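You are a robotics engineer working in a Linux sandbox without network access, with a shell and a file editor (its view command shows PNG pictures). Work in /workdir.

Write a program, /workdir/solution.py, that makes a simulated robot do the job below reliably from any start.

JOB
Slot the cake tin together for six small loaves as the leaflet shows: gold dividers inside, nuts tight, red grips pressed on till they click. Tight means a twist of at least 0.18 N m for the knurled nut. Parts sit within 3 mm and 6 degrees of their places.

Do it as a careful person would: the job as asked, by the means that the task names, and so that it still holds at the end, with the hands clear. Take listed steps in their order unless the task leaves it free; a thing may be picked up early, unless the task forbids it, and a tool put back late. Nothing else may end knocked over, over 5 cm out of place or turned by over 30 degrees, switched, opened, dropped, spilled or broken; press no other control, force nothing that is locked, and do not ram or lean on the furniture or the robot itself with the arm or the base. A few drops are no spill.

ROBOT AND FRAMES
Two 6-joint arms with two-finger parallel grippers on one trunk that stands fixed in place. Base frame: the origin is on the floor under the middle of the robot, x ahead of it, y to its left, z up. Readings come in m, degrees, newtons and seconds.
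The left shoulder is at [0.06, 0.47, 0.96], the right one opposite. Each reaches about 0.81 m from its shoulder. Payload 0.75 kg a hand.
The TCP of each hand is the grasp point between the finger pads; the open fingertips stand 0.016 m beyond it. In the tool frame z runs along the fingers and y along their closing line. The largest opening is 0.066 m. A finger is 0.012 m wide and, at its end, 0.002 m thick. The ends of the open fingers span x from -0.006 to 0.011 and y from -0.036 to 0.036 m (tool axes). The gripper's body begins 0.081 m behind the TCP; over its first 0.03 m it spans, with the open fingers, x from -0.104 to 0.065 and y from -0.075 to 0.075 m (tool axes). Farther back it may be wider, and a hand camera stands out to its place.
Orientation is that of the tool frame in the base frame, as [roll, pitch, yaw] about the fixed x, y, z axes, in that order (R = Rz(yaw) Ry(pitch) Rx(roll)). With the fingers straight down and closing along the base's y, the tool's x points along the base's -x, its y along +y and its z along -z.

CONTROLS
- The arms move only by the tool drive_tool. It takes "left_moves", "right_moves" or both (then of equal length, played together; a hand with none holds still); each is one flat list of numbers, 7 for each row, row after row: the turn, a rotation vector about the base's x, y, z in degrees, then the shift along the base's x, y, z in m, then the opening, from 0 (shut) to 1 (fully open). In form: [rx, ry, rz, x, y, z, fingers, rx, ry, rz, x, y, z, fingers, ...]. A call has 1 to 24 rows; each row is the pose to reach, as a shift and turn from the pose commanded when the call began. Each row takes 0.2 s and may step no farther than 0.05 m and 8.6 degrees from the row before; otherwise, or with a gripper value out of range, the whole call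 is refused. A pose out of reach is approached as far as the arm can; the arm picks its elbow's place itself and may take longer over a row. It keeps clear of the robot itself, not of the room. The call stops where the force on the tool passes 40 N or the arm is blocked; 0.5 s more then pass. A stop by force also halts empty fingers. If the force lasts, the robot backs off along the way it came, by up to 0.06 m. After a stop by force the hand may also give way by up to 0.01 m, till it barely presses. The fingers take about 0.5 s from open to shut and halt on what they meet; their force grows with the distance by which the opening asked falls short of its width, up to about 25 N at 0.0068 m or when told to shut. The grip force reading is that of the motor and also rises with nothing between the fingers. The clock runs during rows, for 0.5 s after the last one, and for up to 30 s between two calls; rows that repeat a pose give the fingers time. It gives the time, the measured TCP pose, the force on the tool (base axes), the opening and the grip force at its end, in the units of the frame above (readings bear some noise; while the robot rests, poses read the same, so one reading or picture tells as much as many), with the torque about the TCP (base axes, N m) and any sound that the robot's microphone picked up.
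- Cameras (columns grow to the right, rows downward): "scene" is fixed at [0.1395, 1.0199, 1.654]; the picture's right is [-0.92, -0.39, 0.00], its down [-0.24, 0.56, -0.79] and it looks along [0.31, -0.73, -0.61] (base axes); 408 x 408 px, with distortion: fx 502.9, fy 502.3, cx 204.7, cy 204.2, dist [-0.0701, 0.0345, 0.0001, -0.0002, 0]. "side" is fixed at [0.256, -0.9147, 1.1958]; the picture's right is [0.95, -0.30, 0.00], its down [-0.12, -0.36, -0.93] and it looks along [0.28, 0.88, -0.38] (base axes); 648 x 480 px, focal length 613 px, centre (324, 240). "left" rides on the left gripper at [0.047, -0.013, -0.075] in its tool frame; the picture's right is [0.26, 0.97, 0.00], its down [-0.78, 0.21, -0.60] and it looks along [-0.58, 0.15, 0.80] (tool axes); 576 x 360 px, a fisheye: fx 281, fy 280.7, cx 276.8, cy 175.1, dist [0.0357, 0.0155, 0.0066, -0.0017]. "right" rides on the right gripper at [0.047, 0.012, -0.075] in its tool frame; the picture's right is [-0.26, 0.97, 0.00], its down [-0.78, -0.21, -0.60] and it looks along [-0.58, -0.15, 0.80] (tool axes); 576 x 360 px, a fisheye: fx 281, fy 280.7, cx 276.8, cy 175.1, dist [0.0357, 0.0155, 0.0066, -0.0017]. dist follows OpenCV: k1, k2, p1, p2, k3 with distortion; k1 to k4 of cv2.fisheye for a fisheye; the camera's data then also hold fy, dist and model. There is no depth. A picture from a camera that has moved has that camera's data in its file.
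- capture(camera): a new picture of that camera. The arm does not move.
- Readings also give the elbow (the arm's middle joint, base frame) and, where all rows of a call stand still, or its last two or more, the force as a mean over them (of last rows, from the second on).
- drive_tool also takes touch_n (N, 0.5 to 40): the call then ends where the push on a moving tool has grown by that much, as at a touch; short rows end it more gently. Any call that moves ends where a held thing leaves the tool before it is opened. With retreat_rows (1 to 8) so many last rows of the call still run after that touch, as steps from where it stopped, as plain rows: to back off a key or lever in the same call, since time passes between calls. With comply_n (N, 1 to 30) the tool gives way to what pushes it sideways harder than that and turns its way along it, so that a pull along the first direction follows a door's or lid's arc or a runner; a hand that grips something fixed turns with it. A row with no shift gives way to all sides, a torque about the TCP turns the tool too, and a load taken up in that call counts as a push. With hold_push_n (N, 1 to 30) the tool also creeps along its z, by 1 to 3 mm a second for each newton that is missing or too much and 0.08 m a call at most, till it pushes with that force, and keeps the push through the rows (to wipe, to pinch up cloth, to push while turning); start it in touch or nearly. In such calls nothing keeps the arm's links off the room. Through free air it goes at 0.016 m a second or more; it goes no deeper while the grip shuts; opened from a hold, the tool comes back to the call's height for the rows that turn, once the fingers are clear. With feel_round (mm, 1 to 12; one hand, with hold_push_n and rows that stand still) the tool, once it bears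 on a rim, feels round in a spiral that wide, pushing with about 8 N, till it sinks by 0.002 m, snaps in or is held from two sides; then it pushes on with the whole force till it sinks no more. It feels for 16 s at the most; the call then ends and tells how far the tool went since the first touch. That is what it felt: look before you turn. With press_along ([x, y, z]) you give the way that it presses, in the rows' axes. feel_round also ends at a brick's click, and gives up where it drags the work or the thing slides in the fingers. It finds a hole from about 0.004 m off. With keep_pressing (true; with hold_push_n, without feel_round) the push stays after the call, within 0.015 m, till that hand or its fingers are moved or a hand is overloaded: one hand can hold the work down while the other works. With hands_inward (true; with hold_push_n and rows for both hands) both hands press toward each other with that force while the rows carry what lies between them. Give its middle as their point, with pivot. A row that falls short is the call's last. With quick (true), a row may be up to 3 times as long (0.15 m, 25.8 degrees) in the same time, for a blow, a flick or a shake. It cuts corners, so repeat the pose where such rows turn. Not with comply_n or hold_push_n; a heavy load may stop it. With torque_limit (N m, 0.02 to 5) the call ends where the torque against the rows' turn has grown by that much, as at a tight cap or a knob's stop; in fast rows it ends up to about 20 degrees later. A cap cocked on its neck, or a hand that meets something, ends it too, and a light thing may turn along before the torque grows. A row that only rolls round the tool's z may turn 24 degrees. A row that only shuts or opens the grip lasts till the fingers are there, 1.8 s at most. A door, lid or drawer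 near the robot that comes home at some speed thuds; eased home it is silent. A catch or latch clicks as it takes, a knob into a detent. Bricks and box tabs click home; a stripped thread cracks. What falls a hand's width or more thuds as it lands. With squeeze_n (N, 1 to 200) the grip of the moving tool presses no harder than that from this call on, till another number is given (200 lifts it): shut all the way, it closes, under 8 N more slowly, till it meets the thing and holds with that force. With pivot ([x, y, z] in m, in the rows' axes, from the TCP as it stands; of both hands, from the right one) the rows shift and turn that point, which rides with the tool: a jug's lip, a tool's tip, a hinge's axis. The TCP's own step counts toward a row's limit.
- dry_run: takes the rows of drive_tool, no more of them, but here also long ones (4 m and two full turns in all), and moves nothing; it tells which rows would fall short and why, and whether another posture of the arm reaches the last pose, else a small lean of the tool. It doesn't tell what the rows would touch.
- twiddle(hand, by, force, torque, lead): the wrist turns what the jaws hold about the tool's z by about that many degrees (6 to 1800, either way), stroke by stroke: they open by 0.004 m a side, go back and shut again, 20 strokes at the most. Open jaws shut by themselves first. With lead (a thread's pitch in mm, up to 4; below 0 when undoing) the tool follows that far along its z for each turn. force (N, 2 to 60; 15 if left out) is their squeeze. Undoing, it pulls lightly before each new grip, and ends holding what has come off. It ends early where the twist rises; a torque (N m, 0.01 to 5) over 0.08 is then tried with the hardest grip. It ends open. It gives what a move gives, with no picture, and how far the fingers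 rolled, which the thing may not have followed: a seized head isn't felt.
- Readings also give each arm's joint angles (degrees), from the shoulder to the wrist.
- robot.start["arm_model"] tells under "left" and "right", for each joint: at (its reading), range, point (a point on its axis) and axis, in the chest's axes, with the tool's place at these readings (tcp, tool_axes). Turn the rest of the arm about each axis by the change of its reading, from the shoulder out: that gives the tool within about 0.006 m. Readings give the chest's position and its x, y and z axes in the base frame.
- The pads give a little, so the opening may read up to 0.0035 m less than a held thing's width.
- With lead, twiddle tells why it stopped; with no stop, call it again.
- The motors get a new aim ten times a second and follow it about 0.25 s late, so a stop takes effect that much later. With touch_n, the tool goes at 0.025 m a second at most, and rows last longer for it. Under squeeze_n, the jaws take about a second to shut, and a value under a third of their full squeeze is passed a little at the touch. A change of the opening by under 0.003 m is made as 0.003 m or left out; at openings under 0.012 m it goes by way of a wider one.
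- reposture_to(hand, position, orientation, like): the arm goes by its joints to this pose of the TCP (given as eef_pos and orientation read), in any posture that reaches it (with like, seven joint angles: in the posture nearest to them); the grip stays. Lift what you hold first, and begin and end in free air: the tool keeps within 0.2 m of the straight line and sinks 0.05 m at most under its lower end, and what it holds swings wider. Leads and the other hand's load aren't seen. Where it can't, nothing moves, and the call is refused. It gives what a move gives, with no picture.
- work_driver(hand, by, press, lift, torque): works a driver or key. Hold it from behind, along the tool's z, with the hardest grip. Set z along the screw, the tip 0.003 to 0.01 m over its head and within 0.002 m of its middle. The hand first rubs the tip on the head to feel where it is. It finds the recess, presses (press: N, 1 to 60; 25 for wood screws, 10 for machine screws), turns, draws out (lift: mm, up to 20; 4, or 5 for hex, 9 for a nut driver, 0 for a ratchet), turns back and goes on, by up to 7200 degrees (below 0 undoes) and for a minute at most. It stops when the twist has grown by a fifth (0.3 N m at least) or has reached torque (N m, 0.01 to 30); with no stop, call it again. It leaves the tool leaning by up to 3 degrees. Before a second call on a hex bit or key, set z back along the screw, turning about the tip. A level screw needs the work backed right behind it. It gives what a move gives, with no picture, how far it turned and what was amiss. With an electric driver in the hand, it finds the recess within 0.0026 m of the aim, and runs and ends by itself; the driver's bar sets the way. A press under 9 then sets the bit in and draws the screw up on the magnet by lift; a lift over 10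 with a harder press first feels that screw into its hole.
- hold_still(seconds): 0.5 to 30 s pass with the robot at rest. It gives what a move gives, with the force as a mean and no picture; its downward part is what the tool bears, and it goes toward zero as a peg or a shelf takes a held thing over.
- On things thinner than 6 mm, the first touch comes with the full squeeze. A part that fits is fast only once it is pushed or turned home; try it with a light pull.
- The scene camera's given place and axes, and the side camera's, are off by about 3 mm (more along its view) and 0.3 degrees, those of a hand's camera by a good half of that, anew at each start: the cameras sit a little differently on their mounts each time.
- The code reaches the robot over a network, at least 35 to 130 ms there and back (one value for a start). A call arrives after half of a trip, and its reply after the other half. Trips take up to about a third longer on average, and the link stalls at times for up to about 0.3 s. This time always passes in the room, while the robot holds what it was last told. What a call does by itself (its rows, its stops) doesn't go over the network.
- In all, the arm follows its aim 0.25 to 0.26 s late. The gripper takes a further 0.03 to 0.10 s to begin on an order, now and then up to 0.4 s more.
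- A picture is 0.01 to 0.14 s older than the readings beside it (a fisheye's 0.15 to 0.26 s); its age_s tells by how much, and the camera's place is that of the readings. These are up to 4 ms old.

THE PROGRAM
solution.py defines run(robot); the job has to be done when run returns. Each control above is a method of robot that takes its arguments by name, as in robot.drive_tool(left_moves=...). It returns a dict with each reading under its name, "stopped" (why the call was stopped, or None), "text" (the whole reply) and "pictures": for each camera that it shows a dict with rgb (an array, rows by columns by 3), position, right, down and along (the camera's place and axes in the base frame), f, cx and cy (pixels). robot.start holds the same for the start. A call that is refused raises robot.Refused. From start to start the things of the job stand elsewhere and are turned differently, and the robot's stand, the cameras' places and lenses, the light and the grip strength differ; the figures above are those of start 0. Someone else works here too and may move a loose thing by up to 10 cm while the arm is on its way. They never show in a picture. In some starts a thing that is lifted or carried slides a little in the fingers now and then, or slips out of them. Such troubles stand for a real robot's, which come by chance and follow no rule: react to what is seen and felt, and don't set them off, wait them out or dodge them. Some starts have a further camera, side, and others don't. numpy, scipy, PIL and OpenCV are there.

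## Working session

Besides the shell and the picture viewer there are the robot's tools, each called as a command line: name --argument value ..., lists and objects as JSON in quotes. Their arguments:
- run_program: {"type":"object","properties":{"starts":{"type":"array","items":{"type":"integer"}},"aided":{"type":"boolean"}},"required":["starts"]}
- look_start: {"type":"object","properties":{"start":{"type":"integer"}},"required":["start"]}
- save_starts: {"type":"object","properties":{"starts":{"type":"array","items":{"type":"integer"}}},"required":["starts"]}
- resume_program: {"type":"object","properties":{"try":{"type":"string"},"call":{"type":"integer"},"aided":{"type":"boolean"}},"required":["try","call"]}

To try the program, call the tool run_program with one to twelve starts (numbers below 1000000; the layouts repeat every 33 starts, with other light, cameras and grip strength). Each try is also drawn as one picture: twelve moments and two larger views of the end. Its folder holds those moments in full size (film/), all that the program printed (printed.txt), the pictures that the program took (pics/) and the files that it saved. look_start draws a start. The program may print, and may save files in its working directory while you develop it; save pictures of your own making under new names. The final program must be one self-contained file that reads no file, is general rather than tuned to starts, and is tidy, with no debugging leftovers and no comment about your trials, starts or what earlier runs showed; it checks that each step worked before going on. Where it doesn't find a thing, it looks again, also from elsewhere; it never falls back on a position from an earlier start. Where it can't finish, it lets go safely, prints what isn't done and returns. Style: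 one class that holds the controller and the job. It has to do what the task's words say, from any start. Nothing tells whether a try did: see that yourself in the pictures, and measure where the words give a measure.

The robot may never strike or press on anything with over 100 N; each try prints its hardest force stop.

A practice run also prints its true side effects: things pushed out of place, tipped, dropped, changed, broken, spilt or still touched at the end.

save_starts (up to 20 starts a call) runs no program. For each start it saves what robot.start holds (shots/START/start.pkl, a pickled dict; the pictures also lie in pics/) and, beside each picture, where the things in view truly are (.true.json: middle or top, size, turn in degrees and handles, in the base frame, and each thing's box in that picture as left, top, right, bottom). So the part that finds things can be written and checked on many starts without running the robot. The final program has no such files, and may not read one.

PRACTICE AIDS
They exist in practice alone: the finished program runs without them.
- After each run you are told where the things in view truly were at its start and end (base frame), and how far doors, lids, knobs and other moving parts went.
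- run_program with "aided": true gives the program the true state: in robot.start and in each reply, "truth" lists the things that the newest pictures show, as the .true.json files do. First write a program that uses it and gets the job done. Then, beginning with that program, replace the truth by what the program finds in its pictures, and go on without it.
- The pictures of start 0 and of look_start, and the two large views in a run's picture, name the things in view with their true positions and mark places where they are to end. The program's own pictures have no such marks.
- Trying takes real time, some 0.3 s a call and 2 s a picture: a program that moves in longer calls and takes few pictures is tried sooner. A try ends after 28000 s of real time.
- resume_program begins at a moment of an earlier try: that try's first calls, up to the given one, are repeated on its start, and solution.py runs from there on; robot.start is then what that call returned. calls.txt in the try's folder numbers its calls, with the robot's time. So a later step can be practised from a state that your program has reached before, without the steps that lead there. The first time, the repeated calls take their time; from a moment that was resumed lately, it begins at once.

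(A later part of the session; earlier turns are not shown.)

```bash
cd /workdir && cat p1_geo.py p2_vis.py
```

```text
"""Slots the cake tin together: walls, dividers, nuts and grips."""
import time
from itertools import product
from types import SimpleNamespace as Record

import cv2
import numpy as np
from scipy.linalg import block_diag
from scipy.ndimage import maximum_filter, maximum_filter1d, uniform_filter1d
from scipy.spatial import ConvexHull
from scipy.spatial.transform import Rotation

MM = 0.001
DEG = np.pi / 180
X, Y, Z = np.eye(3)


# ---------------------------------------------------------------- geometry

def turn(vector):
    """Rotation matrix of a rotation vector."""
    return cv2.Rodrigues(np.asarray(vector, float))[0]


def turn_of(matrix):
    """Rotation vector of a rotation matrix or a pose."""
    return Rotation.from_matrix(matrix[:3, :3]).as_rotvec()


def pose(place=(0, 0, 0), axes=np.eye(3)):
    result = np.eye(4)
    result[:3, :3], result[:3, 3] = axes[:3, :3], place
    return result


def flat(x, y, z, yaw=0.0):
    return pose((x, y, z), turn(yaw * Z))


def nudge(step):
    """Pose of a small step: three shifts, then three turns."""
    return pose(step[:3], turn(step[3:]))


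def step_of(frame):
    return np.r_[frame[:3, 3], turn_of(frame)]


def inverse(frame):
    return pose(-frame[:3, :3].T @ frame[:3, 3], frame[:3, :3].T)


def apply(frame, points):
    return np.asarray(points, float) @ frame[:3, :3].T + frame[:3, 3]


def shifted(frame, shift):
    return pose(frame[:3, 3] + shift, frame)


def yaw_of(frame):
    return np.arctan2(frame[1, 0], frame[0, 0])


def facing(frame, heading):
    """The frame or its half turn about z, whichever has its x nearer to the heading."""
    return frame if np.cos(yaw_of(frame) - heading) > 0 else frame @ flat(0, 0, 0, np.pi)


def wrap(angle, period=2 * np.pi):
    return (angle + period / 2) % period - period / 2


def length(vector):
    return np.linalg.norm(vector, axis=-1)


def unit(vector):
    return vector / (length(vector)[..., None] + 1e-12)


def angle_between(a, b):
    return np.arccos(np.clip(unit(a) @ unit(b), -1, 1))


def spread(shift_mm, turn_deg):
    """Standard deviations of a step, each given once or for the three axes."""
    return np.r_[np.broadcast_to(shift_mm, 3) * MM, np.broadcast_to(turn_deg, 3) * DEG]


def circle(radius, count=12):
    angles = np.arange(count) * 2 * np.pi / count
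    return radius * np.c_[np.cos(angles), np.sin(angles)]


def box_corners(low, high):
    return np.array([(x, y, z) for x in (low[0], high[0]) for y in (low[1], high[1]) for z in (low[2], high[2])])


def rpy_axes(angles):
    return Rotation.from_euler("xyz", angles, degrees=True).as_matrix()


def hand_axes(heading, lean=0.0, roll=0.0):
    """Fingers down, leaning towards the heading, then rolled about themselves."""
    return turn(heading * Z) @ turn(-lean * Y) @ np.diag([-1.0, 1, -1]) @ turn(roll * Z)


# ----------------------------------------------------------------- cameras

def camera_pose(shot):
    u, _, v = np.linalg.svd(np.column_stack([shot["right"], shot["down"], shot["along"]]))
    return pose(shot["position"], u @ v)


def project(shot, points):
    """Pixels of points given in the camera's frame; those out of its cone land far outside."""
    x, y, z = np.moveaxis(points, -1, 0)
    k = shot.get("dist", np.zeros(5))
    radius = np.hypot(x, y) + 1e-12
    angle = np.arctan2(radius, z)
    if shot.get("model") == "fisheye":
        a2 = angle ** 2
        scale = angle * (1 + a2 * (k[0] + a2 * (k[1] + a2 * (k[2] + a2 * k[3])))) / radius
        u, v, wide = x * scale, y * scale, angle > 1.1
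    else:
        x, y = x / np.maximum(z, 1e-3), y / np.maximum(z, 1e-3)
        r2 = x * x + y * y
        scale = 1 + r2 * (k[0] + r2 * (k[1] + r2 * k[4]))
        u = x * scale + 2 * k[2] * x * y + k[3] * (r2 + 2 * x * x)
        v = y * scale + k[2] * (r2 + 2 * y * y) + 2 * k[3] * x * y
        wide = angle > 0.95
    pixels = np.stack([shot["f"] * u + shot["cx"], shot.get("fy", shot["f"]) * v + shot["cy"]], -1)
    return np.where(wide[..., None], -1e3, pixels - PIXEL_CENTRE)


def rays(shot, pixels):
    """Unit directions, in the camera's frame, through the given pixels."""
    pixels = np.asarray(pixels, float).reshape(-1, 1, 2) + PIXEL_CENTRE
    matrix = np.array([[shot["f"], 0, shot["cx"]], [0, shot.get("fy", shot["f"]), shot["cy"]], [0, 0, 1]])
    undo = cv2.fisheye.undistortPoints if shot.get("model") == "fisheye" else cv2.undistortPoints
    plain = undo(pixels, matrix, np.asarray(shot.get("dist", np.zeros(5)), float)).reshape(-1, 2)
    return unit(np.c_[plain, np.ones(len(plain))])


PIXEL_CENTRE = 0.5


def pick_up(image, pixels, outside=0):
    """Interpolated values of an image at an array (rows, columns, 2) of pixels."""
    pixels = pixels.astype(np.float32)
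    return cv2.remap(image, pixels[..., 0], pixels[..., 1], cv2.INTER_LINEAR,
                     borderMode=cv2.BORDER_CONSTANT, borderValue=(outside,) * 4)


def in_picture(shot, pixels, border=3):
    rows, columns = shot["rgb"].shape[:2]
    return np.all((pixels > border) & (pixels < (columns - 1 - border, rows - 1 - border)), -1)


def make_view(shot, node, blocked=None, solids=()):
    """A picture made ready for fitting. `node` is its camera; the mask `blocked` and the solids hide the scene."""
    rgb = shot["rgb"].astype(np.float32)
    fisheye = shot.get("model") == "fisheye"
    smooth = cv2.GaussianBlur(rgb, (0, 0), 1.0 if fisheye else 0.7)
    level = cv2.GaussianBlur(rgb.mean(2), (0, 0), 5)[..., None] + 25
    mix = np.array([[0.58, 0.58, 0.58], [1.4, 0, -1.4], [-1.0, 2.0, -1.0]], np.float32)
    colours = smooth @ mix.T
    slopes = [cv2.Sobel(colours, cv2.CV_32F, dx, 1 - dx, ksize=3, scale=1 / 8) for dx in (1, 0)]
    if blocked is None:
        blocked = np.zeros(rgb.shape[:2], np.uint8)
    return Record(shot=shot, node=node, smooth=smooth, slopes=slopes, level=level[..., 0],
                  free=(blocked == 0).astype(np.float32), blur=1.6 if fisheye else 1.0, solids=list(solids), red=None)


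# ------------------------------------------------------- shapes and frames

def make_node(frame, parent=None, shape=None, name=""):
    return Record(local=frame.copy(), parent=parent, shape=shape, name=name)


def hang(node, parent):
    """Gives a node another parent, leaving it where it is."""
    frame, node.parent = world(node), parent
    node.local = frame if parent is None else inverse(world(parent)) @ frame


def without(nodes, *unwanted):
    return [node for node in nodes if not any(node is other for other in unwanted)]


def solids_of(bodies):
    return [(world(body), body.shape.boxes) for body in bodies]


def world(node):
    return node.local if node.parent is None else world(node.parent) @ node.local


def hangs_on(node, other):
    return node is not None and (node is other or hangs_on(node.parent, other))


def make_shape(lines, boxes=(), rods=()):
    """Lines are rows of: point, tangent, half thickness, outward normal, trust, warmth, half strip.

    A line is the rim of a sheet: its near edge always shows, its far edge when the rim faces the camera.
    A line with a strip is a slot, of which both sides show.
    Warmth tells whether the outside is more wood-coloured (1) or less (-1) than the inside.
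    Rods are upright cylinders (x, y, bottom, top, radius, trust); boxes (low, high) only hide.
    """
    lines, boxes = np.vstack(lines), np.array(boxes, float).reshape(-1, 2, 3)
    points = [lines[:, :3]] + [box_corners(*box) for box in boxes]
    points += [apply(pose((x, y, top)), np.c_[circle(radius, 6), np.zeros(6)]) for x, y, _, top, radius, _ in rods]
    return Record(lines=lines, boxes=boxes, rods=list(rods), points=np.vstack(points))


def line(a, b, half, normal=(0, 0, 0), trust=1.0, warmth=0, strip=(0, 0, 0), spacing=4 * MM):
    a, b = np.array(a, float), np.array(b, float)
    count = max(1, int(round(length(b - a) / spacing)))
    points = a + np.outer((np.arange(count) + 0.5) / count, b - a)
    return np.c_[points, np.tile(np.r_[unit(b - a), half, normal, trust, warmth, strip], (count, 1))]


def ring(centre, radius, half, count, trust=1.0):
    angles = np.arange(count) * 2 * np.pi / count
    out = np.c_[np.cos(angles), np.sin(angles), np.zeros(count)]
    return np.c_[centre + radius * out, np.cross(Z, out), np.tile(half * Z, (count, 1)), out,
                 np.tile([trust, 0, 0, 0, 0], (count, 1))]


def sheet_rim(low, high, thin, sides=None, **options):
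    """The four rims of a box that is thin along one axis."""
    low, high = np.array(low, float), np.array(high, float)
    middle, half = (low + high) / 2, np.diag(high - low) / 2
    across = [axis for axis in range(3) if axis != thin]
    lines = []
    for out, along in (across, across[::-1]):
        for sign in (-1, 1):
            if sides is None or (out, sign) in sides:
                centre = middle + sign * half[out]
                reach = half[along] - unit(half[along]) * MM
                lines.append(line(centre - reach, centre + reach, half[thin], sign * unit(half[out]), **options))
    return lines


def box_edges(low, high, **options):
    """The twelve edges of a box, each as a rim of no thickness."""
    low, high = np.array(low, float), np.array(high, float)
    lines = []
    for along in range(3):
        a, b = [axis for axis in range(3) if axis != along]
        for at_a in (low[a], high[a]):
            for at_b in (low[b], high[b]):
                start, end = low.copy(), high.copy()
                start[[a, b]] = end[[a, b]] = at_a, at_b
                lines.append(line(start, end, np.zeros(3), **options))
    return lines


def hidden(eye, points, solids, slack=1.2 * MM):
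    """Which points are hidden from the eye by the boxes of the solids, given as (pose, boxes)."""
    result = np.zeros(len(points), bool)
    reach = 1 - slack / length(points - eye)[:, None]
    for frame, boxes in solids:
        if len(boxes) and len(points):
            start = (eye - frame[:3, 3]) @ frame[:3, :3]
            way = (points - eye) @ frame[:3, :3]
            times = (boxes - start) / np.where(np.abs(way) < 1e-9, 1e-9, way)[:, None, None]
            enter, leave = times.min(2).max(2), times.max(2).min(2)
            result |= ((enter < leave) & (enter < reach) & (leave > 0)).any(1)
    return result


def outline(shape, eye):
    """The edges of a shape as seen from the eye: pairs of points, tangents, outward ways, trust, warmth."""
    lines = shape.lines
    point, tangent, half, normal, strip = (lines[:, i:i + 3] for i in (0, 3, 6, 9, 14))
    sight = eye - point
    near = half * np.sign(np.sum(half * sight, 1))[:, None]
    both = np.sum(normal * sight, 1) > 0
    first, second = point + near + strip, point + np.where(both[:, None], -near, near) - strip
    parts = [np.c_[first, second, tangent, normal, lines[:, 12:14]]]
    for x, y, bottom, top, radius, trust in shape.rods:
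        side = radius * unit(np.cross(Z, eye - (x, y, 0)))
        axis = line((x, y, bottom), (x, y, top), np.zeros(3), trust=trust)
        parts.append(np.c_[axis[:, :3] + side, axis[:, :3] - side, axis[:, 3:6], axis[:, 9:14]])
    return np.vstack(parts)


# ------------------------------------------------------------ edge fitting

def edge_samples(view, bodies, solids):
    """The visible edge points of the bodies in a view."""
    camera = world(view.node)
    rows = []
    for index, body in enumerate(bodies):
        frame = world(body)
        edges = outline(body.shape, apply(inverse(frame), camera[:3, 3]))
        rows.append(np.c_[apply(frame, edges[:, :3]), apply(frame, edges[:, 3:6]), edges[:, 6:9] @ frame[:3, :3].T,
                          edges[:, 9:12] @ frame[:3, :3].T, edges[:, 12:], np.full(len(edges), index)])
    rows = np.vstack(rows)
    back = inverse(camera)

    def pixels(points):
        return project(view.shot, apply(back, points))

    # Edges that lie well apart in the picture are measured one by one.
    apart = length(pixels(rows[:, :3]) - pixels(rows[:, 3:6])) > 5 * view.blur
    far = rows[apart]
    far[:, :3] = far[:, 3:6]
    rows[apart, 3:6] = rows[apart, :3]
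    rows = np.vstack([rows, far])
    rows = rows[in_picture(view.shot, pixels(rows[:, :3])) & in_picture(view.shot, pixels(rows[:, 3:6]))]
    first, second = hidden(camera[:3, 3], np.vstack([rows[:, :3], rows[:, 3:6]]), solids + view.solids).reshape(2, -1)
    rows[second, 3:6] = rows[second, :3]
    rows[first, :3] = rows[first, 3:6]
    rows = rows[~(first & second)]
    point = (rows[:, :3] + rows[:, 3:6]) / 2
    at = pixels(point)
    slope = np.stack([pixels(point + 1e-5 * axis) - at for axis in np.eye(3)], -1) / 1e-5
    run = np.einsum("nij,nj->ni", slope, rows[:, 6:9])
    normal = unit(run)[:, ::-1] * (1, -1)
    pull = np.einsum("ni,nij->nj", normal, slope)
    # Points that crowd together in the picture tell no more than one of them.
    trust = rows[:, 12] * np.minimum(1, length(run) * 4 * MM / (3 * view.blur))
    return Record(point=point, at=at, normal=normal, pull=pull, trust=trust, body=rows[:, 14].astype(int),
                  width=np.abs(np.sum(pull * (rows[:, :3] - rows[:, 3:6]), 1)),
                  warmth=rows[:, 13] * np.sign(np.sum(pull * rows[:, 9:12], 1)))


def edge_profiles(view, samples, shifts):
    """How much the picture looks like each sample's edge at each shift along its normal (0 to 1), and how sharply."""
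    normal, width = samples.normal[:, None], samples.width[:, None]
    along = normal[..., ::-1] * (1, -1)
    centre = samples.at[:, None] + normal * shifts[:, None]
    across, beside = [], []
    for side in (-0.5, 0.5):
        spots = centre + side * width[..., None] * normal
        dx, dy = (sum(pick_up(slope, spots + k * view.blur * along) for k in (-1, 0, 1)) / 3 for slope in view.slopes)
        across.append(dx * normal[..., :1] + dy * normal[..., 1:])
        beside.append(dx * along[..., :1] + dy * along[..., 1:])
    overlap = np.exp(-(width / (2 * view.blur)) ** 2)

    def energy(pair):
        return (np.sum((pair[0] + pair[1]) ** 2, -1) / (2 + 2 * overlap)
                + np.sum((pair[0] - pair[1]) ** 2, -1) / (2.15 - 2 * overlap))

    sharp = energy(across)
    faint = (0.035 / view.blur * pick_up(view.level, centre, 255)) ** 2
    score = sharp / (sharp + faint + 6 * energy(beside))
    warmer = samples.warmth[:, None] * (across[0] + across[1])[..., 1]
    score *= np.where(warmer < 0, 0.3, 1)
    return score, sharp, pick_up(view.free, centre) > 0.99


def measure(views, bodies, solids, free, scale, reach):
    """Edge profiles of all views, with the way in which each moves with the free nodes."""
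    shifts = np.arange(-reach, reach + 0.1, 0.5 if reach < 12 else 1.0)
    parts = []
    for index, view in enumerate(views):
        samples = edge_samples(view, bodies, solids)
        if not len(samples.at):
            continue
        blocks = []
        for node in free:
            frame = world(node)
            sign = np.array([hangs_on(body, node) for body in bodies], float) - hangs_on(view.node, node)
            pull = samples.pull @ frame[:3, :3] * sign[samples.body][:, None]
            blocks += [pull, np.cross(apply(inverse(frame), samples.point), pull)]
        parts.append((np.hstack(blocks) @ scale, *edge_profiles(view, samples, shifts), samples.trust, samples.body,
                      np.full(len(samples.at), index), samples.at, samples.normal))
    if not parts:
        return None
    moves, score, sharp, free_spot, trust, body, view, at, normal = map(np.concatenate, zip(*parts))
    left, middle, right = sharp[:, :-2], sharp[:, 1:-1], sharp[:, 2:]
    peak = np.pad((middle >= left) & (middle > right), ((0, 0), (1, 1))) & free_spot
    fine = np.pad(0.5 * (left - right) / np.minimum(left - 2 * middle + right, -1e-9), ((0, 0), (1, 1)))
    # A peak counts for less beside a much stronger one.
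    rival = maximum_filter1d(sharp, 2 * int(2.5 / (shifts[1] - shifts[0])) + 1, axis=1)
    strength = np.where(peak, score * np.sqrt(sharp / (rival + 1e-9)), 0)
    best = np.argsort(-strength, 1)[:, :4 + int(reach) // 3]
    where = np.take_along_axis(shifts + np.clip(fine, -1, 1) * (shifts[1] - shifts[0]), best, 1)
    return Record(moves=moves, shifts=shifts, strength=strength, open=free_spot, trust=trust, body=body, view=view,
                  at=at, normal=normal, where=where, how=np.take_along_axis(strength, best, 1))


def match(seen, step, tolerance):
    """For each sample the best edge near where the step puts it: its offset from there and its quality."""
    offset = seen.where - (seen.moves @ step)[:, None]
    quality = seen.how * np.exp(-0.5 * (offset / tolerance) ** 2)
    best = quality.argmax(1)[:, None]
    return np.take_along_axis(offset, best, 1)[:, 0], np.take_along_axis(quality, best, 1)[:, 0]


def settle(seen, state, step, tolerances):
    """Robust least squares on the measured profiles. Returns the step, its merit and its information."""
    for tolerance in tolerances:
        offset, quality = match(seen, step, tolerance)
        weighted = seen.moves.T * (seen.trust * quality / max(tolerance, EDGE_NOISE) ** 2)
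        information = weighted @ seen.moves + np.eye(len(state))
        step = step + np.linalg.solve(information, weighted @ offset - state - step)
    merit = seen.trust @ match(seen, step, 1.0)[1] - 0.8 * np.sum((state + step) ** 2)
    return step, merit, information


def search(seen, state, count):
    """Promising steps among many drawn from the prior, along the ways that show in the pictures."""
    sizes, ways = np.linalg.eigh(seen.moves.T @ seen.moves / len(seen.moves))
    ways = ways[:, sizes >= min(0.2, sizes[-1])].T
    draws = np.random.default_rng(0).standard_normal((count, len(ways))) * np.linspace(0.3, 1.4, count)[:, None]
    draws = draws @ ways - state
    size = seen.shifts[1] - seen.shifts[0]
    span = max(3, len(seen.shifts) // 12) | 1
    table = uniform_filter1d(maximum_filter1d(seen.strength, span, axis=1), span, axis=1)
    table = np.where(seen.open, table - table.mean(1, keepdims=True), 0) * seen.trust[:, None]
    table = np.pad(table, ((0, 0), (1, 1))).astype(np.float32)
    rows = np.arange(0, len(table), 1 + len(table) // 500)
    moved = (draws @ seen.moves[rows].T).astype(np.float32)
    index = np.clip((moved - seen.shifts[0]) / size + 1.5, 0, table.shape[1] - 1).astype(np.int32)
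    merit = table[rows, index].sum(1) - 0.3 * np.sum((draws + state) ** 2, 1)
    found = []
    while len(found) < 10 and merit.max() > -np.inf:
        best = merit.argmax()
        found.append(draws[best])
        merit[np.sqrt(np.mean((moved - moved[best]) ** 2, 1)) < span * size * 0.5] = -np.inf
    return found, span * size


EDGE_NOISE = 1.0


def fit(views, bodies, nodes, scale, others=(), draws=2500, rounds=2):
    """Moves the nodes till the bodies' edges lie on those in the pictures; `others` only hide.

    `scale` holds the nodes' standard deviations in their own frames, or a square root of their covariance.
    Returns the share of edges found for each body, the move in units of `scale` and its information.
    """
    if np.ndim(scale) == 1:
        scale = np.diag(scale)[:, scale > 0]
    starts = [node.local.copy() for node in nodes]

    def look(state, reach):
        for node, start, step in zip(nodes, starts, (scale @ state).reshape(-1, 6)):
            node.local = start @ nudge(step)
        return measure(views, bodies, solids_of([*bodies, *others]), nodes, scale, reach)

    state = np.zeros(scale.shape[1])
    seen = look(state, 5)
    if seen is not None and draws:
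        reach = np.clip(3 * np.percentile(length(seen.moves), 75), 5, 45) // 1
        seen = look(state, reach) if reach > 5 else seen
        steps, width = search(seen, state, draws)
        tried = [settle(seen, state, step, np.geomspace(max(width, 2.0), 1.0, 6)) for step in [0 * state] + steps]
        tried.sort(key=lambda result: -result[1])
        rivals = [tried[0][0]]
        for step, merit, _ in tried[1:]:
            fresh = all(np.sqrt(np.mean((seen.moves @ (step - other)) ** 2)) > 1 for other in rivals)
            if fresh and merit > 0.75 * tried[0][1] and len(rivals) < 3:
                rivals.append(step)
    else:
        rivals = [state]
    results = []
    for state in rivals:
        for tolerances in [(2.5, 2, 1.5, 1.2, 1)] * (rounds - 1) + [(1.2, 1, 0.8, 0.8)]:
            seen = look(state, 5)
            if seen is None:
                break
            step, merit, information = settle(seen, state, 0 * state, tolerances)
            state = state + step
        else:
            results.append((merit, state, step, information, seen))
    if not results:
        look(0 * state, 1)
        return Record(merit=0.0, count=np.zeros(len(bodies)), share=np.zeros(len(bodies)), total=0.0, strain=0.0,
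                      state=0 * state, information=np.eye(len(state)), seen=None)
    merit, state, step, information, seen = max(results, key=lambda result: result[0])
    for node, start, change in zip(nodes, starts, (scale @ state).reshape(-1, 6)):
        node.local = start @ nudge(change)
    offset, quality = match(seen, step, 1.0)
    expected = seen.trust * seen.open[:, len(seen.shifts) // 2]
    count = np.bincount(seen.body, expected, len(bodies))
    found = np.bincount(seen.body, expected * quality, len(bodies))
    seen.offset, seen.quality = offset, quality
    return Record(merit=merit, count=count, share=found / (count + 1e-6), total=found.sum() / (count.sum() + 1e-6),
                  strain=length(state), state=state, information=information, seen=seen)
```

```bash
cd /workdir && cat p2_w_sweep.py p3_parts.py p3_q_loose.py
```

```text
# ------------------------------------------------------ searching the table

def table_grid(low, high, height, size):
    """Points (rows along x, columns along y) of a level grid."""
    x, y = np.meshgrid(np.arange(low[0], high[0], size), np.arange(low[1], high[1], size), indexing="ij")
    return np.stack([x, y, np.full_like(x, height)], -1)


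def grid_pixels(view, grid, solids):
    """Where a grid shows in a view, and which of its points can be seen."""
    camera = world(view.node)
    pixels = project(view.shot, apply(inverse(camera), grid))
    coarse = grid[::4, ::4]
    covered = hidden(camera[:3, 3], coarse.reshape(-1, 3), [*solids, *view.solids]).reshape(coarse.shape[:2])
    covered = cv2.resize(covered.astype(np.uint8), grid.shape[1::-1], interpolation=cv2.INTER_NEAREST)
    return pixels, (pick_up(view.free, pixels) > 0.99) & (covered == 0) & in_picture(view.shot, pixels)


def edge_maps(views, grid, solids, angles):
    """For each direction on the table, how well the pictures show a level edge at each grid point."""
    maps = np.zeros((len(angles), *grid.shape[:2]), np.float32)
    for view in views:
        pixels, seen = grid_pixels(view, grid, solids)
        dx, dy = view.slopes
        tensor = cv2.GaussianBlur(np.dstack([np.sum(a * b, 2) for a, b in ((dx, dx), (dx, dy), (dy, dy))]),
                                  (0, 0), view.blur)
        xx, xy, yy = np.moveaxis(pick_up(tensor, pixels), -1, 0)
        faint = (0.05 / view.blur * pick_up(view.level, pixels, 255)) ** 2
        along_x, along_y = (np.moveaxis(np.gradient(pixels, axis=axis), -1, 0).astype(np.float32) for axis in (0, 1))
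        for layer, angle in zip(maps, angles):
            u, v = float(np.cos(angle)) * along_x + float(np.sin(angle)) * along_y
            beside = (xx * u * u + 2 * xy * u * v + yy * v * v) / (u * u + v * v + 1e-9)
            score = cv2.dilate((xx + yy - beside) / (xx + yy + faint + 8 * beside), np.ones((2, 2), np.uint8))
            layer += seen * (score - 0.7 * cv2.blur(score, (9, 9)) - 0.05)
    return maps


def sweep(views, node, bodies, low, high, yaws, solids=(), size=4 * MM, count=3):
    """The likeliest poses on the table of a node and its bodies, judged by their long level edges."""
    lines = []
    for body in bodies:
        frame, rows = inverse(world(node)) @ world(body), body.shape.lines
        lines.append(np.c_[apply(frame, rows[:, :3] + np.abs(rows[:, 6:9]) * Z), rows[:, 3:6] @ frame[:3, :3].T])
    lines = np.vstack(lines)
    border = int(length(lines[:, :2]).max() / size) + 2
    quarter = 30
    angles = np.arange(2 * quarter) * np.pi / (2 * quarter)
    steps = np.unique(np.round(np.asarray(yaws) / angles[1]).astype(int))
    used = np.unique(np.r_[steps, steps + quarter] % len(angles))
    merit = 0
    for height in {lines[:, 2].min().round(3), lines[:, 2].max().round(3)}:
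        level = lines[(np.abs(lines[:, 2] - height) < 2.5 * MM) & (np.abs(lines[:, 5]) < 0.1)]
        grid = table_grid(np.subtract(low, border * size), np.add(high, border * size), TABLE + height, size)
        maps = dict(zip(used, edge_maps(views, grid, solids, angles[used])))
        rows, columns = np.array(grid.shape[:2]) - 2 * border
        sums = np.zeros((len(steps), rows, columns), np.float32)
        for total, step in zip(sums, steps):
            cells = np.round(level[:, :3] @ turn(step * angles[1] * Z).T / size).astype(int) + border
            for (i, j, _), across in zip(cells, np.abs(level[:, 4]) > 0.5):
                total += maps[(step + quarter * across) % len(angles)][i:i + rows, j:j + columns]
        merit = merit + sums
    peaks = np.argwhere(merit == maximum_filter(merit, 7))
    peaks = peaks[np.argsort(-merit[tuple(peaks.T)])[:count]]
    return [(flat(low[0] + i * size, low[1] + j * size, TABLE, steps[k] * angles[1]), merit[k, i, j])
            for k, i, j in peaks]

# --------------------------------------------------------------- the parts

TABLE = 0.74
PLATE_HALF, PLATE_THICK, WALL_FOOT = 0.12, 2.5 * MM, 3.8 * MM
STUD_AT, STUD_TOP, STUD_RADIUS = (0.099, 0.099), 0.084, 3 * MM
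PEG_AT, PEG_HIGH = 0.108, 18 * MM
WALL_HALF, WALL_HIGH = 0.114, 0.07
LONG_ROWS, CROSS_ROWS = (-0.09, 0.0, 0.09), (-0.09, -0.03, 0.03, 0.09)
SLOT_HALF, SLOT_DEEP, SLOT_MOUTH = 1.5 * MM, 0.035, 3 * MM
BOARD_THICK = 8 * MM
NUT_SEAT = 0.0813
SWEEP = 0.177  # room that the plate needs to turn


def wall_shape(slots, upward):
    """A wall along x, standing on its origin."""
    half, gap = MM * Y, SLOT_HALF + SLOT_MOUTH
    cut, whole, out = (WALL_HIGH, 0, Z) if upward else (0, WALL_HIGH, -Z)
    root = cut - out[2] * SLOT_DEEP
    lines = [line((-WALL_HALF + MM, 0, whole), (WALL_HALF - MM, 0, whole), half, -out, 0.5 if upward else 1)]
    lines += [line((end * WALL_HALF, 0, MM), (end * WALL_HALF, 0, WALL_HIGH - MM), half, end * X) for end in (-1, 1)]
    for slot in slots:
        lines.append(line((slot, 0, root + out[2] * MM), (slot, 0, cut - out[2] * 4 * MM), half, strip=SLOT_HALF * X))
    boxes = [((-WALL_HALF, -MM, min(root, whole)), (WALL_HALF, MM, max(root, whole)))]
    ends = [-WALL_HALF - SLOT_HALF, *slots, WALL_HALF + SLOT_HALF]
    for a, b in zip(ends, ends[1:]):
        lines.append(line((a + gap, 0, cut), (b - gap, 0, cut), half, out, 1 if upward else 0.5))
        boxes.append(((a + SLOT_HALF, -MM, min(root, cut)), (b - SLOT_HALF, MM, max(root, cut))))
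    return make_shape(lines, boxes)


def wall_seat(row, crossing):
    """The place of a wall on the plate."""
    return flat(row, 0, WALL_FOOT, 90 * DEG) if crossing else flat(0, row, WALL_FOOT)


def plate_shape():
    """The floor plate, on the table under its origin; the side walls run along x."""
    slab = (-PLATE_HALF, -PLATE_HALF, 0), (PLATE_HALF, PLATE_HALF, PLATE_THICK)
    lines, boxes = sheet_rim(*slab, 2, warmth=1), [slab]
    for x in (-PEG_AT, PEG_AT):
        for y in LONG_ROWS:
            for side in (-3.5 * MM, 3.5 * MM):
                peg = (x - 4 * MM, y + side - 2 * MM, PLATE_THICK), (x + 4 * MM, y + side + 2 * MM, PEG_HIGH)
                boxes.append(peg)
    rods = [(i * STUD_AT[0], j * STUD_AT[1], 4 * MM, STUD_TOP - MM, STUD_RADIUS, 1.0) for i in (-1, 1) for j in (-1, 1)]
    return make_shape(lines, boxes, rods)


def stand_shape(half, rows, clip_at):
    """A stand, on the table under its origin, with clips for walls that run along x."""
    board = (-half[0], -half[1], 0), (half[0], half[1], BOARD_THICK)
    lines, boxes = sheet_rim(*board, 2, trust=0.7), [board]
    for y in rows:
        for x in (-clip_at, clip_at):
            boxes.append(((x - 8 * MM, y - 5 * MM, BOARD_THICK), (x + 8 * MM, y + 5 * MM, 0.028)))
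    return make_shape(lines, boxes)


LONG_WALL, CROSS_WALL = wall_shape(CROSS_ROWS, True), wall_shape(LONG_ROWS, False)
PLATE = plate_shape()
SMALL_ROWS, LARGE_ROWS = (0.02, 0.075, 0.13), (-0.09, -0.03, 0.03, 0.09)
SMALL_STAND, LARGE_STAND = stand_shape((0.135, 0.16), SMALL_ROWS, 0.06), stand_shape((0.16, 0.135), LARGE_ROWS, 0.05)


def off_board(frame, shape, place):
    """How far a place lies outside the outline of a stand's board or the plate, and the way out in its axes."""
    local = apply(inverse(frame), place)[:2]
    beyond = np.abs(local) - shape.boxes[0, 1, :2]
    return length(beyond) if beyond.min() > 0 else beyond.max(), np.sign(local) * (beyond == beyond.max())


def seen_colours(views, points, solids):
    """The logarithms of the colours that each view shows at some points; not a number where it can't see them."""
    colours = []
    for view in views:
        camera = world(view.node)
        pixels = project(view.shot, apply(inverse(camera), points))
        seen = (in_picture(view.shot, pixels) & (pick_up(view.free, pixels[None])[0] > 0.99)
                & ~hidden(camera[:3, 3], points, solids + view.solids))
        colours.append(np.where(seen[:, None], np.log(pick_up(view.smooth, pixels[None])[0] + 10), np.nan))
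    return np.array(colours)


def peg_darkness(views, frame, solids):
    """How much darker than the plate beside them the two middle pairs of pegs look, if the plate lies so."""
    found = []
    for x in (-PEG_AT, PEG_AT):
        pegs = [(x, y * MM, z * MM) for y in (-3.5, 3.5) for z in (4, 8, 12)]
        beside = [(x - np.sign(x) * 4 * MM, y * MM, PLATE_THICK) for y in (-45, -35, -25, 25, 35, 45)]
        for light in seen_colours(views, apply(frame, pegs + beside), solids).mean(2):
            if not np.isnan(light).any():
                found.append(np.median(light[6:]) - np.sort(light[:6])[:2].mean())
    return found


def goldness(views, walls, solids):
    """For each wall, how much yellower than the others it looks."""
    face = np.array([(x * MM, 0, z * MM) for x in (-102, -75, -45, -15, 15, 45, 75, 102) for z in (45, 53, 61)])
    total = np.zeros(len(walls))
    for view in views:
        sights = np.array([unit(apply(inverse(world(wall)), world(view.node)[:3, 3]))[1] for wall in walls])
        points = np.vstack([apply(world(wall), face + np.sign(side) * MM * Y) for wall, side in zip(walls, sights)])
        colours = seen_colours([view], points, solids)[0]
        yellow = np.ma.masked_invalid(colours[:, 0] - colours[:, 2]).reshape(len(walls), -1)
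        plain = (yellow.count(1) > 5) & (np.abs(sights) > 0.15)
        if plain.sum() > 1:
            yellow = np.ma.median(yellow[plain], 1)
            total[plain] += yellow - yellow.mean()
    return total


# ---------------------------------------------------------- nuts and grips

NUT_RADIUS, NUT_HALF = 13.4 * MM, 7.5 * MM
GRIP_HALF, GRIP_ROOT = MM * np.array([22, 8, 11.5]), 2.7 * MM
NUT_START, NUT_HOLD, NUT_OPENING, PITCH = 0.0875, 0.013, 0.038, 1 * MM
STROKE, LIGHT_SQUEEZE, RUN_TWIST, TIGHT_TWIST = 163 * DEG, 10, 0.11, 0.25
SEARCH_LOW, SEARCH_HIGH = (0.2, -0.3), (0.75, 0.72)


def nut_shape(on_wood):
    """A nut around its middle, with the face that shows towards z: seen from afar on the wood, or from close by."""
    if on_wood:
        rim, hole = ring(NUT_HALF * Z, NUT_RADIUS, 0, 28), ring(NUT_HALF * Z, 2.9 * MM, 0, 10, trust=0.7)
        rim[:, 13] = 1
    else:
        rim, hole = ring(NUT_HALF * Z, 13.1 * MM, 0, 28, trust=0.6), ring(NUT_HALF * Z, 3.25 * MM, 0, 16, trust=1.5)
    core = np.array([0.68 * NUT_RADIUS, 0.68 * NUT_RADIUS, NUT_HALF])
    shape = make_shape([rim, hole], [(-core, core)])
    shape.points = np.vstack([rim[:, :3], rim[::2, :3] * (1, 1, -1)])
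    return shape


def grip_shape():
    """A grip around its middle, along x, with its slot open towards -z."""
    x, y, z = GRIP_HALF
    lines = box_edges(-GRIP_HALF + 0.2 * MM, GRIP_HALF - 0.2 * MM, spacing=2.5 * MM)
    boxes = [((-x, -y, GRIP_ROOT), (x, y, z))]
    for side in (-1, 1):
        lines.append(line((-x, side * y, GRIP_ROOT), (x, side * y, GRIP_ROOT), np.zeros(3), trust=1.5,
                          strip=0.6 * MM * Z, spacing=2.5 * MM))
        lines.append(line((-x, side * 2.7 * MM, -z), (x, side * 2.7 * MM, -z), np.zeros(3), spacing=2.5 * MM))
        boxes.append(np.sort([(-x, side * MM, -z), (x, side * y, GRIP_ROOT)], 0))
    return make_shape(lines, boxes)


NUT, TAKEN_NUT, GRIP = nut_shape(True), nut_shape(False), grip_shape()


def grip_seat(row):
    """The place of a grip on the plate."""
    return pose((0, row, WALL_FOOT + WALL_HIGH - GRIP_ROOT))


def spot_nuts(view, solids, low=SEARCH_LOW, high=SEARCH_HIGH):
    """Places where a view shows a dark hole in a grey disc, the likeliest first."""
    grid = table_grid(low, high, TABLE + 0.019, MM)
    pixels, seen = grid_pixels(view, grid, solids)
    logs = np.log(pick_up(view.smooth, pixels, 255) + 10)
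    light, cool = cv2.GaussianBlur(logs.mean(2), (0, 0), 0.8), logs[..., 2] - logs[..., 0]
    around = np.zeros((17, 17), np.uint8)
    around[tuple(np.round(circle(7.5, 24) + 8).astype(int).T)] = 1
    hole = np.where(seen, cv2.erode(light, around) - light, 0)
    spots = np.argwhere((hole > 0.04) & (hole == cv2.dilate(hole, np.ones((11, 11), np.uint8))))
    if not len(spots):
        return []
    inner, outer = (pick_up(cool, spots[:, None, ::-1] + circle(radius)) for radius in (8, 20))
    merit = np.sqrt(hole[tuple(spots.T)]) * (np.percentile(inner, 20, 1) - np.percentile(outer, 60, 1))
    return [pose(grid[tuple(spots[i])]) for i in np.argsort(-merit)[:8] if merit[i] > 0.004]


def redness(view):
    """How surely each pixel shows red plastic, from 0 to 1."""
    if view.red is None:
        logs = np.log(view.smooth + 8)
        red = logs[..., 0] - 2 * logs[..., 1] + logs[..., 2]
        view.red = np.clip((red - np.median(red) - 0.17) / 0.16, 0, 1) * (logs[..., 0] - logs[..., 1] > 0.3)
    return view.red


def spot_grips(view, solids, low=SEARCH_LOW, high=SEARCH_HIGH):
    """Level poses of the red patches in a view that are as large as a grip, along their length."""
    grid = table_grid(low, high, TABLE + 0.017, 2 * MM)
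    pixels, seen = grid_pixels(view, grid, solids)
    count, labels = cv2.connectedComponents(((pick_up(redness(view), pixels) > 0.5) & seen).astype(np.uint8))
    found = []
    for label in np.flatnonzero(np.bincount(labels.ravel())[1:] * 4 > 300) + 1:
        points = grid[labels == label].astype(np.float32)
        middle, size, angle = cv2.minAreaRect(points[:, :2] / MM)
        if max(size) < 110:
            found.append(flat(*np.multiply(middle, MM), points[0, 2], (angle + 90 * (size[1] > size[0])) * DEG))
    return found


def red_overlap(view, grip):
    """The pixels around a grip's outline that the picture's red agrees with, and those that it doesn't."""
    pixels = project(view.shot, apply(inverse(world(view.node)) @ grip, box_corners(-GRIP_HALF, GRIP_HALF)))
    if not in_picture(view.shot, pixels, -40).all():
        return 0.0, 0.0
    drawn = np.zeros(view.free.shape, np.uint8)
    cv2.fillConvexPoly(drawn, cv2.convexHull(np.round(pixels * 16).astype(np.int32)), 255, cv2.LINE_AA, 4)
    near = (cv2.dilate(drawn, np.ones((15, 15), np.uint8)) > 0) * view.free * (view.smooth[..., 0] > 0.4 * view.level)
    drawn, red = drawn / 255, redness(view)
    return np.sum(near * np.minimum(drawn, red)), np.sum(near * np.abs(drawn - red))


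def dark_marks(view, grip):
    """How well the dark lines on a grip's faces agree with its groove and slot, from -1 to 1."""
    to_camera = inverse(world(view.node)) @ grip

    def darkness(middle, across, width):
        offsets = np.add.outer(np.linspace(-1, 1, 5) * MM, np.array([-1, 0, 1]) * width).ravel()
        points = middle + offsets[:, None, None] * across + np.linspace(-16, 16, 9)[:, None] * MM * X
        pixels = project(view.shot, apply(to_camera, points))
        seen = (pick_up(view.free, pixels) > 0.99).all(0)
        if seen.sum() < 3:
            return 0.0
        light = np.log(pick_up(view.smooth, pixels).sum(2) + 20)[:, seen].mean(1).reshape(-1, 3)
        return np.clip(np.max(light[:, ::2].min(1) - light[:, 1]) / (25 * width), 0, 1)

    agreement = 0.0
    for normal in (Y, -Y, Z, -Z):
        face = normal * GRIP_HALF
        facing = np.clip(2 * unit(inverse(to_camera)[:3, 3] - face) @ normal - 0.6, 0, 1)
        if normal[1]:
            agreement += facing * (darkness(face + GRIP_ROOT * Z, Z, 2.5 * MM) - darkness(face - GRIP_ROOT * Z, Z, 2.5 * MM))
        else:
            agreement += facing * (0.5 - darkness(face, Y, 5 * MM)) * normal[2]
    return agreement


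def slide_to(frame, eye, height):
    """The pose, slid along the line of sight to a height."""
    return pose(eye + (frame[:3, 3] - eye) * (height - eye[2]) / (frame[2, 3] - eye[2]), frame)


def fit_nut(views, spot, floors, edge, others):
    """The pose of a nut whose hole shows at a spot: flat on one of the floors, or leaning on an edge."""
    eye, results = world(views[-1].node)[:3, 3], []
    rests = [(floor, 0) for floor in floors] + [(TABLE, lean * DEG) for lean in (22, 38) if edge is not None]
    for floor, lean in rests:
        face = pose(spot[:3, 3], turn((edge or 0) * Z) @ turn(lean * Y))
        face = slide_to(face, eye, floor + NUT_RADIUS * np.sin(lean) + 2 * NUT_HALF * np.cos(lean))
        node = make_node(face @ pose(-NUT_HALF * Z), None, NUT)
        doubt = spread((3, 3, 0.8), (2, 5, 0) if lean else (0.4, 0.4, 0))
        merit = fit(views, [node], [node], doubt, others, draws=400, rounds=3).total
        results.append(Record(frame=node.local, merit=merit, flat=not lean))
    return max(results, key=lambda result: result.merit + 0.05 * result.flat)


def fit_grip(views, spot, floors, edge, others):
    """The pose of a grip near a level spot, whichever way up it lies."""
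    eye, results = world(views[-1].node)[:3, 3], []
    for quarter in range(4):
        node = make_node(shifted(spot, -4 * MM * Z))
        grip = make_node(pose(axes=turn(quarter * 90 * DEG * X)), node, GRIP)
        loose = fit(views, [grip], [node], spread((3, 3, 4), (10, 6, 6)), others, draws=1200, rounds=3)
        level, low = flat(*node.local[:3, 3], yaw_of(node.local)), apply(world(grip), GRIP.points)[:, 2].min()
        frame = slide_to(world(grip), eye, level[2, 3] + TABLE - low) if low < TABLE + 9 * MM else world(grip)
        result = Record(frame=frame, merit=loose.total - 0.01 * loose.strain ** 2, flat=False)
        for height in np.add(floors, GRIP_HALF[2 - quarter % 2]):
            if abs(height - level[2, 3]) < 9 * MM and not result.flat:
                node.local = slide_to(level, eye, height)
                lying = fit(views, [grip], [node], spread((2, 2, 0.6), (0.4, 0.4, 3)), others, draws=300)
                if lying.total > (0.6 if edge is None else 0.85) * loose.total:
                    result = Record(frame=world(grip), merit=lying.total, flat=True)
        agree, differ = np.sum([red_overlap(view, result.frame) for view in views], 0)
        result.merit += 2 * (agree / (agree + differ + 1) - 0.8)
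        result.merit += 0.3 * np.mean([dark_marks(view, result.frame) for view in views])
        results.append(result)
    return max(results, key=lambda result: result.merit)


def roll_cost(part, frame):
    """How badly it serves to let go of a nut or grip in this pose: nuts are wanted flat, grips on their slots."""
    tilt = angle_between(frame[:3, 2], Z) / DEG
    if part.name == "nut":
        return np.interp(tilt, (0, 42, 50), (0, 2, 20))
    return np.interp(tilt, (0, 18, 30, 45, 90, 125, 145), (0, 1.5, 12, 12, 8, 10, 20))
```

```bash
cd /workdir && cat p3_r_hand.py p3_s_arm.py
```

```text
# ---------------------------------------------------------------- the hand

OPEN, TIP, PAD_X = 0.066, 0.016, 3 * MM
# One finger, in tool axes with y counted outwards from its pad: three edges that show, and three convex lumps.
FINGER_EDGES = MM * np.array([[(8, 0.3, 16), (-2.3, 0.3, 16)], [(-2.3, 0.3, 16), (-26.9, 7.2, -52)],
                              [(8.1, 0.7, 16), (18.8, 22.1, -35)]])
FINGER_LUMPS = [MM * np.array([(x, y, z) for x, z, *across in lump for y in across]) for lump in (
    [(8, 16, 0, 1), (-2.3, 16, 0, 1), (-27, -52, 7, 22), (19, -35, 5, 22), (-27, -62, 7, 25)],
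    [(19, -36, 5, 25), (25, -43, 6, 25), (27, -50, 6, 25), (25, -58, 7, 25), (-25, -62, 7, 25)],
    [(19, -56, 7, 26), (19, -90, 9, 26), (-20, -56, 7, 26), (-20, -90, 9, 26)])]


BODY_LUMPS = [box_corners(*box) * MM for box in (((-104, -75, -125), (65, 75, -81)), ((30, -35, -110), (68, 35, -68)),
                                                 ((-50, -50, -230), (50, 50, -110)))]
FINGER_FACES, BODY_FACES = ([np.unique(ConvexHull(lump).equations.round(6), axis=0) for lump in lumps]
                            for lumps in (FINGER_LUMPS, BODY_LUMPS))


def hand_points(tool, gap):
    """The corners of a hand."""
    fingers = np.vstack(FINGER_LUMPS) + gap / 2 * Y
    return apply(tool, np.vstack([fingers, fingers * (1, -1, 1), *BODY_LUMPS]))


HAND_BALLS = MM * np.array([(0, 50, -98, 36), (0, -50, -98, 36), (-70, 0, -115, 52), (40, 0, -98, 46), (0, 0, -130, 55),
                            (0, 0, -195, 50), (0, 35, -50, 34), (0, -35, -50, 34), (0, 0, -5, 42)])


def hands_gap(a, b):
    """The room between two hands, for tool poses or arrays of them."""
    a, b = (np.einsum("...ij,kj->...ki", tool[..., :3, :3], HAND_BALLS[:, :3]) + tool[..., None, :3, 3]
            for tool in (np.asarray(a), np.asarray(b)))
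    return np.min(length(a[..., None, :] - b[..., None, :, :]) - np.add.outer(*[HAND_BALLS[:, 3]] * 2), (-2, -1))


def room(tool, gap, points, floor):
    """The least distance of a hand's fingers, and of its body, from these points and from the floor."""
    local = apply(inverse(tool), points)
    local = local[length(local + 0.08 * Z) < 0.2]
    folded = np.c_[local[:, 0], np.abs(local[:, 1]) - gap / 2, local[:, 2]]
    heights = hand_points(tool, gap)[:, 2] - floor
    count = 8 * len(BODY_LUMPS)
    return [min(low.min(), *((spots @ faces[:, :3].T + faces[:, 3]).max(1).min(initial=1) for faces in lumps))
            for spots, lumps, low in ((folded, FINGER_FACES, heights[:-count] + 0.01), (local, BODY_FACES, heights[-count:]))]


def pinch(point, axes, depth):
    """The tool pose with these axes whose pads are centred on a point and reach so far below it."""
    corners = np.array([(8 * MM, 0, TIP), (-2.3 * MM, 0, TIP)]) @ axes.T
    back = (-depth - (corners[:, 2].min() - corners[:, 2].mean())) / axes[2, 2]
    return pose(point + axes[:, 2] * back - corners.mean(0), axes)


def finger_shape(gap):
    return make_shape([line(*(edge + gap / 2 * Y) * (1, side, 1), np.zeros(3), spacing=2 * MM)
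                       for edge in FINGER_EDGES for side in (-1, 1)])


def finger_mask(shot, mount, gap):
    """The pixels of a hand camera that show the hand's own fingers or lie outside the lens."""
    rows, columns = shot["rgb"].shape[:2]
    grid = np.stack(np.meshgrid(np.arange(1, columns, 3), np.arange(1, rows, 3)), -1)
    sight = rays(shot, grid)
    covered = sight[:, 2] < np.cos(1.08)
    sight = sight @ mount[:3, :3].T
    for lump in FINGER_LUMPS:
        for side in (-1, 1):
            faces = ConvexHull((lump + gap / 2 * Y) * (1, side, 1) - mount[:3, 3]).equations
            closing = sight @ faces[:, :3].T
            times = -faces[:, 3] / np.where(np.abs(closing) < 1e-9, 1e-9, closing)
            enter = np.where(closing < 0, times, 0).max(1)
            covered |= enter < np.where(closing >= 0, times, 1).min(1)
    mask = cv2.resize(covered.reshape(grid.shape[:2]).astype(np.uint8), (columns, rows), interpolation=cv2.INTER_NEAREST)
    return cv2.dilate(mask, cv2.getStructuringElement(cv2.MORPH_ELLIPSE, (11, 11)))


def find_mount(shot, gap, given):
    """The camera's true place on the hand, from a picture of its own open fingers."""
    node = make_node(given)
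    fingers = make_node(np.eye(4), shape=finger_shape(gap))
    result = fit([make_view(shot, node)], [fingers], [node], spread((1.6, 1.6, 3), 0.15), draws=1000)
    return node.local if result.total > 0.3 else given

# ---------------------------------------------------------------- the arms

def arm_geometry(start, side):
    """Link lengths and joint ranges of an arm. Joints are counted as on the right arm, in radians."""
    model = start["arm_model"][side]
    shoulder, elbow, wrist = (np.array(model["point"][i]) for i in (1, 3, 5))
    signs = np.array([-1, 1, 1, -1, 1, -1]) if side == "left" else np.ones(6)
    used = [0, 1, 3, 4, 5, 6]
    upper = elbow - shoulder
    at = np.array(model["at"])[used] * DEG
    outward = turn(signs[0] * at[0] * Z) @ X
    return Record(side=side, errors=np.zeros(30), shoulder=shoulder + start["chest position"], upper=length(upper), fore=length(wrist - elbow),
                  span=length(model["tcp"] - wrist), crook=np.arctan2(upper @ outward, upper[2]) - at[1],
                  limits=np.sort(np.array(model["range"])[used] * DEG * signs[:, None], 1))


def forward(arm, joints):
    """The tool's pose at these joint angles, with the elbow and the wrist."""
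    waist = turn(joints[0] * Z)
    elbow = arm.shoulder + arm.upper * waist @ turn((joints[1] + arm.crook) * Y) @ Z
    forearm = waist @ turn((joints[1] + joints[2]) * Y)
    wrist = elbow + arm.fore * forearm @ Z
    axes = forearm @ turn(joints[3] * Z) @ turn(joints[4] * Y) @ turn(joints[5] * Z)
    return pose(wrist + arm.span * axes @ Z, axes), elbow, wrist


def stretch(arm, tool):
    """The distance from the shoulder to the wrist, as a share of the straight arm."""
    return length(tool[:3, 3] - arm.span * tool[:3, 2] - arm.shoulder) / (arm.upper + arm.fore)


def backward(arm, tool):
    """The joint angles of a tool pose, with the elbow up and the wrist bent down."""
    wrist = tool[:3, 3] - arm.span * tool[:3, 2] - arm.shoulder
    bend = np.arccos(np.clip((wrist @ wrist - arm.upper ** 2 - arm.fore ** 2) / (2 * arm.upper * arm.fore), -1, 1))
    waist = np.arctan2(wrist[1], wrist[0])
    lift = (np.arctan2(np.hypot(*wrist[:2]), wrist[2]) - arm.crook
            - np.arctan2(arm.fore * np.sin(bend), arm.upper + arm.fore * np.cos(bend)))
    rest = (turn(waist * Z) @ turn((lift + bend + arm.crook) * Y)).T @ tool[:3, :3]
    return np.array([waist, lift, bend + arm.crook, np.arctan2(rest[1, 2], rest[0, 2]),
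                     np.arccos(np.clip(rest[2, 2], -1, 1)), np.arctan2(rest[2, 1], -rest[2, 0])])


def jacobian(arm, joints):
    """How the tool shifts and turns, in base axes, with each joint."""
    tool, elbow, wrist = forward(arm, joints)
    pitch = turn(joints[0] * Z) @ Y
    forearm = unit(wrist - elbow)
    axes = np.array([Z, pitch, pitch, forearm, turn(joints[3] * forearm) @ pitch, tool[:3, 2]])
    points = np.array([arm.shoulder, arm.shoulder, elbow, wrist, wrist, wrist])
    return np.vstack([np.cross(axes, tool[:3, 3] - points).T, axes.T])



def gravity_torques(arm, joints):
    """A rough figure for what the arm's own weight asks of each joint."""
    tool, elbow, wrist = forward(arm, joints)
    columns = jacobian(arm, joints)
    torques = np.zeros(6)
    for mass, centre, carried_by in ((0.8, (arm.shoulder + 2 * elbow) / 3, 2), (0.75, (elbow + wrist) / 2, 3),
                                     (0.8, apply(tool, (-0.015, 0, -0.12)), 6)):
        weight = -9.81 * mass * Z
        torques[:carried_by] += (np.r_[weight, np.cross(centre - tool[:3, 3], weight)] @ columns)[:carried_by]
    return torques


def lag_model(arm, joints):
    """How far each joint sags, and half the play within which its friction holds it."""
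    torques = gravity_torques(arm, joints)
    return (DEG * np.array([0, 0.12, 0.2, 0.5, 0.3, 0]) * torques,
            DEG * (np.array([0.14, 0.05, 0.35, 0.15, 0.23, 0.1]) + np.array([0, 0.105, 0, 0, 0, 0]) * np.abs(torques)))


DRIFT = spread(0.6, 0.15)
# How far an arm may be off: joint zeros, joints' flex under load, shoulder's place, tool's place, and the rest.
ARM_DOUBT = np.r_[DEG * np.array([1.5, 0.6, 0.8, 3, 2, 2]), DEG * np.array([0, 0.2, 0.2, 0.2, 0.2, 0]),
                  spread(3.5, (0.3, 0.3, 0)), spread(0.8, 0.3), DRIFT]


def true_pose(arm, joints, errors):
    """Where the tool really is at these readings."""
    zeros, flex, base, tool, drift = errors.reshape(5, 6)
    frame = forward(arm, joints + zeros + flex * gravity_torques(arm, joints))[0]
    return pose(arm.shoulder) @ nudge(base) @ pose(-arm.shoulder) @ frame @ nudge(tool + drift)


def joints_for(arm, goal):
    """The readings at which the tool really is at the goal."""
    zeros, flex, base, tool, drift = arm.errors.reshape(5, 6)
    frame = pose(arm.shoulder) @ inverse(nudge(base)) @ pose(-arm.shoulder) @ goal @ inverse(nudge(tool + drift))
    joints = backward(arm, frame) - zeros
    return joints - flex * gravity_torques(arm, joints)


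EASY_REACH, FULL_REACH = 0.93, 0.972


def effort(arm, tool):
    """How awkward a pose is for an arm: 0 when easy, 1 at the limit of what it does precisely."""
    tool = shifted(tool, -arm.errors[12:15])
    joints = backward(arm, tool)
    return max(0, (stretch(arm, tool) - EASY_REACH) / (FULL_REACH - EASY_REACH), (35 - joints[4] / DEG) / 20,
               *(1.4 - np.minimum(joints - arm.limits[:, 0], arm.limits[:, 1] - joints) / (20 * DEG)))


def within_reach(arm, tool):
    """The pose, drawn in towards the shoulder as far as needed."""
    wrist = tool[:3, 3] - arm.span * tool[:3, 2] - arm.shoulder - arm.errors[12:15]
    most = np.sqrt(max((FULL_REACH * (arm.upper + arm.fore)) ** 2 - wrist[2] ** 2, 0.01))
    return shifted(tool, wrist * (1, 1, 0) * min(0, most / length(wrist[:2]) - 1))


def bearing(arm, point):
    """The heading from an arm's shoulder to a point."""
    return np.arctan2(point[1] - arm.shoulder[1], point[0] - arm.shoulder[0])


def between(a, b, share):
    """The pose part of the way from one pose to another."""
    return pose(a[:3, 3] + share * (b[:3, 3] - a[:3, 3]), turn(share * turn_of(b @ inverse(a))) @ a[:3, :3])


def apart(a, b):
    """Distance and angle between two poses."""
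    return length(a[:3, 3] - b[:3, 3]), length(turn_of(inverse(a) @ b))


HAND_BOXES = MM * np.array([[(-22, -75, -115), (22, 75, -81)], [(-104, -35, -150), (0, 35, -81)],
                            [(0, -30, -125), (65, 30, -81)], [(-35, -35, -215), (35, 35, -100)]])


def arm_solids(arm, joints, gap, tool=None):
    """Boxes that stand for an arm, with their poses."""
    read, elbow, wrist = forward(arm, joints)
    fingers = [np.sort(np.array([(-x, gap / 2, low), (x * 0.8, gap / 2 + thick, high)]) * (1, side, 1), 0)
               for x, thick, low, high in MM * np.array([(9, 7, 0, 16), (17, 14, -20, 0), (27, 25, -81, -20)])
               for side in (-1, 1)]
    solids = [(read if tool is None else tool, np.vstack([HAND_BOXES, fingers]))]
    pitch = turn(joints[0] * Z) @ Y
    for a, b, half in ((arm.shoulder - 0.13 * Z, arm.shoulder, 0.07), (arm.shoulder, elbow, 0.05), (elbow, wrist, 0.04)):
        axes = np.column_stack([np.cross(pitch, unit(b - a)), pitch, unit(b - a)])
        solids.append((pose(a, axes), np.array([[(-half, -half, -0.03), (half, half, length(b - a) + 0.03)]])))
    return solids
```

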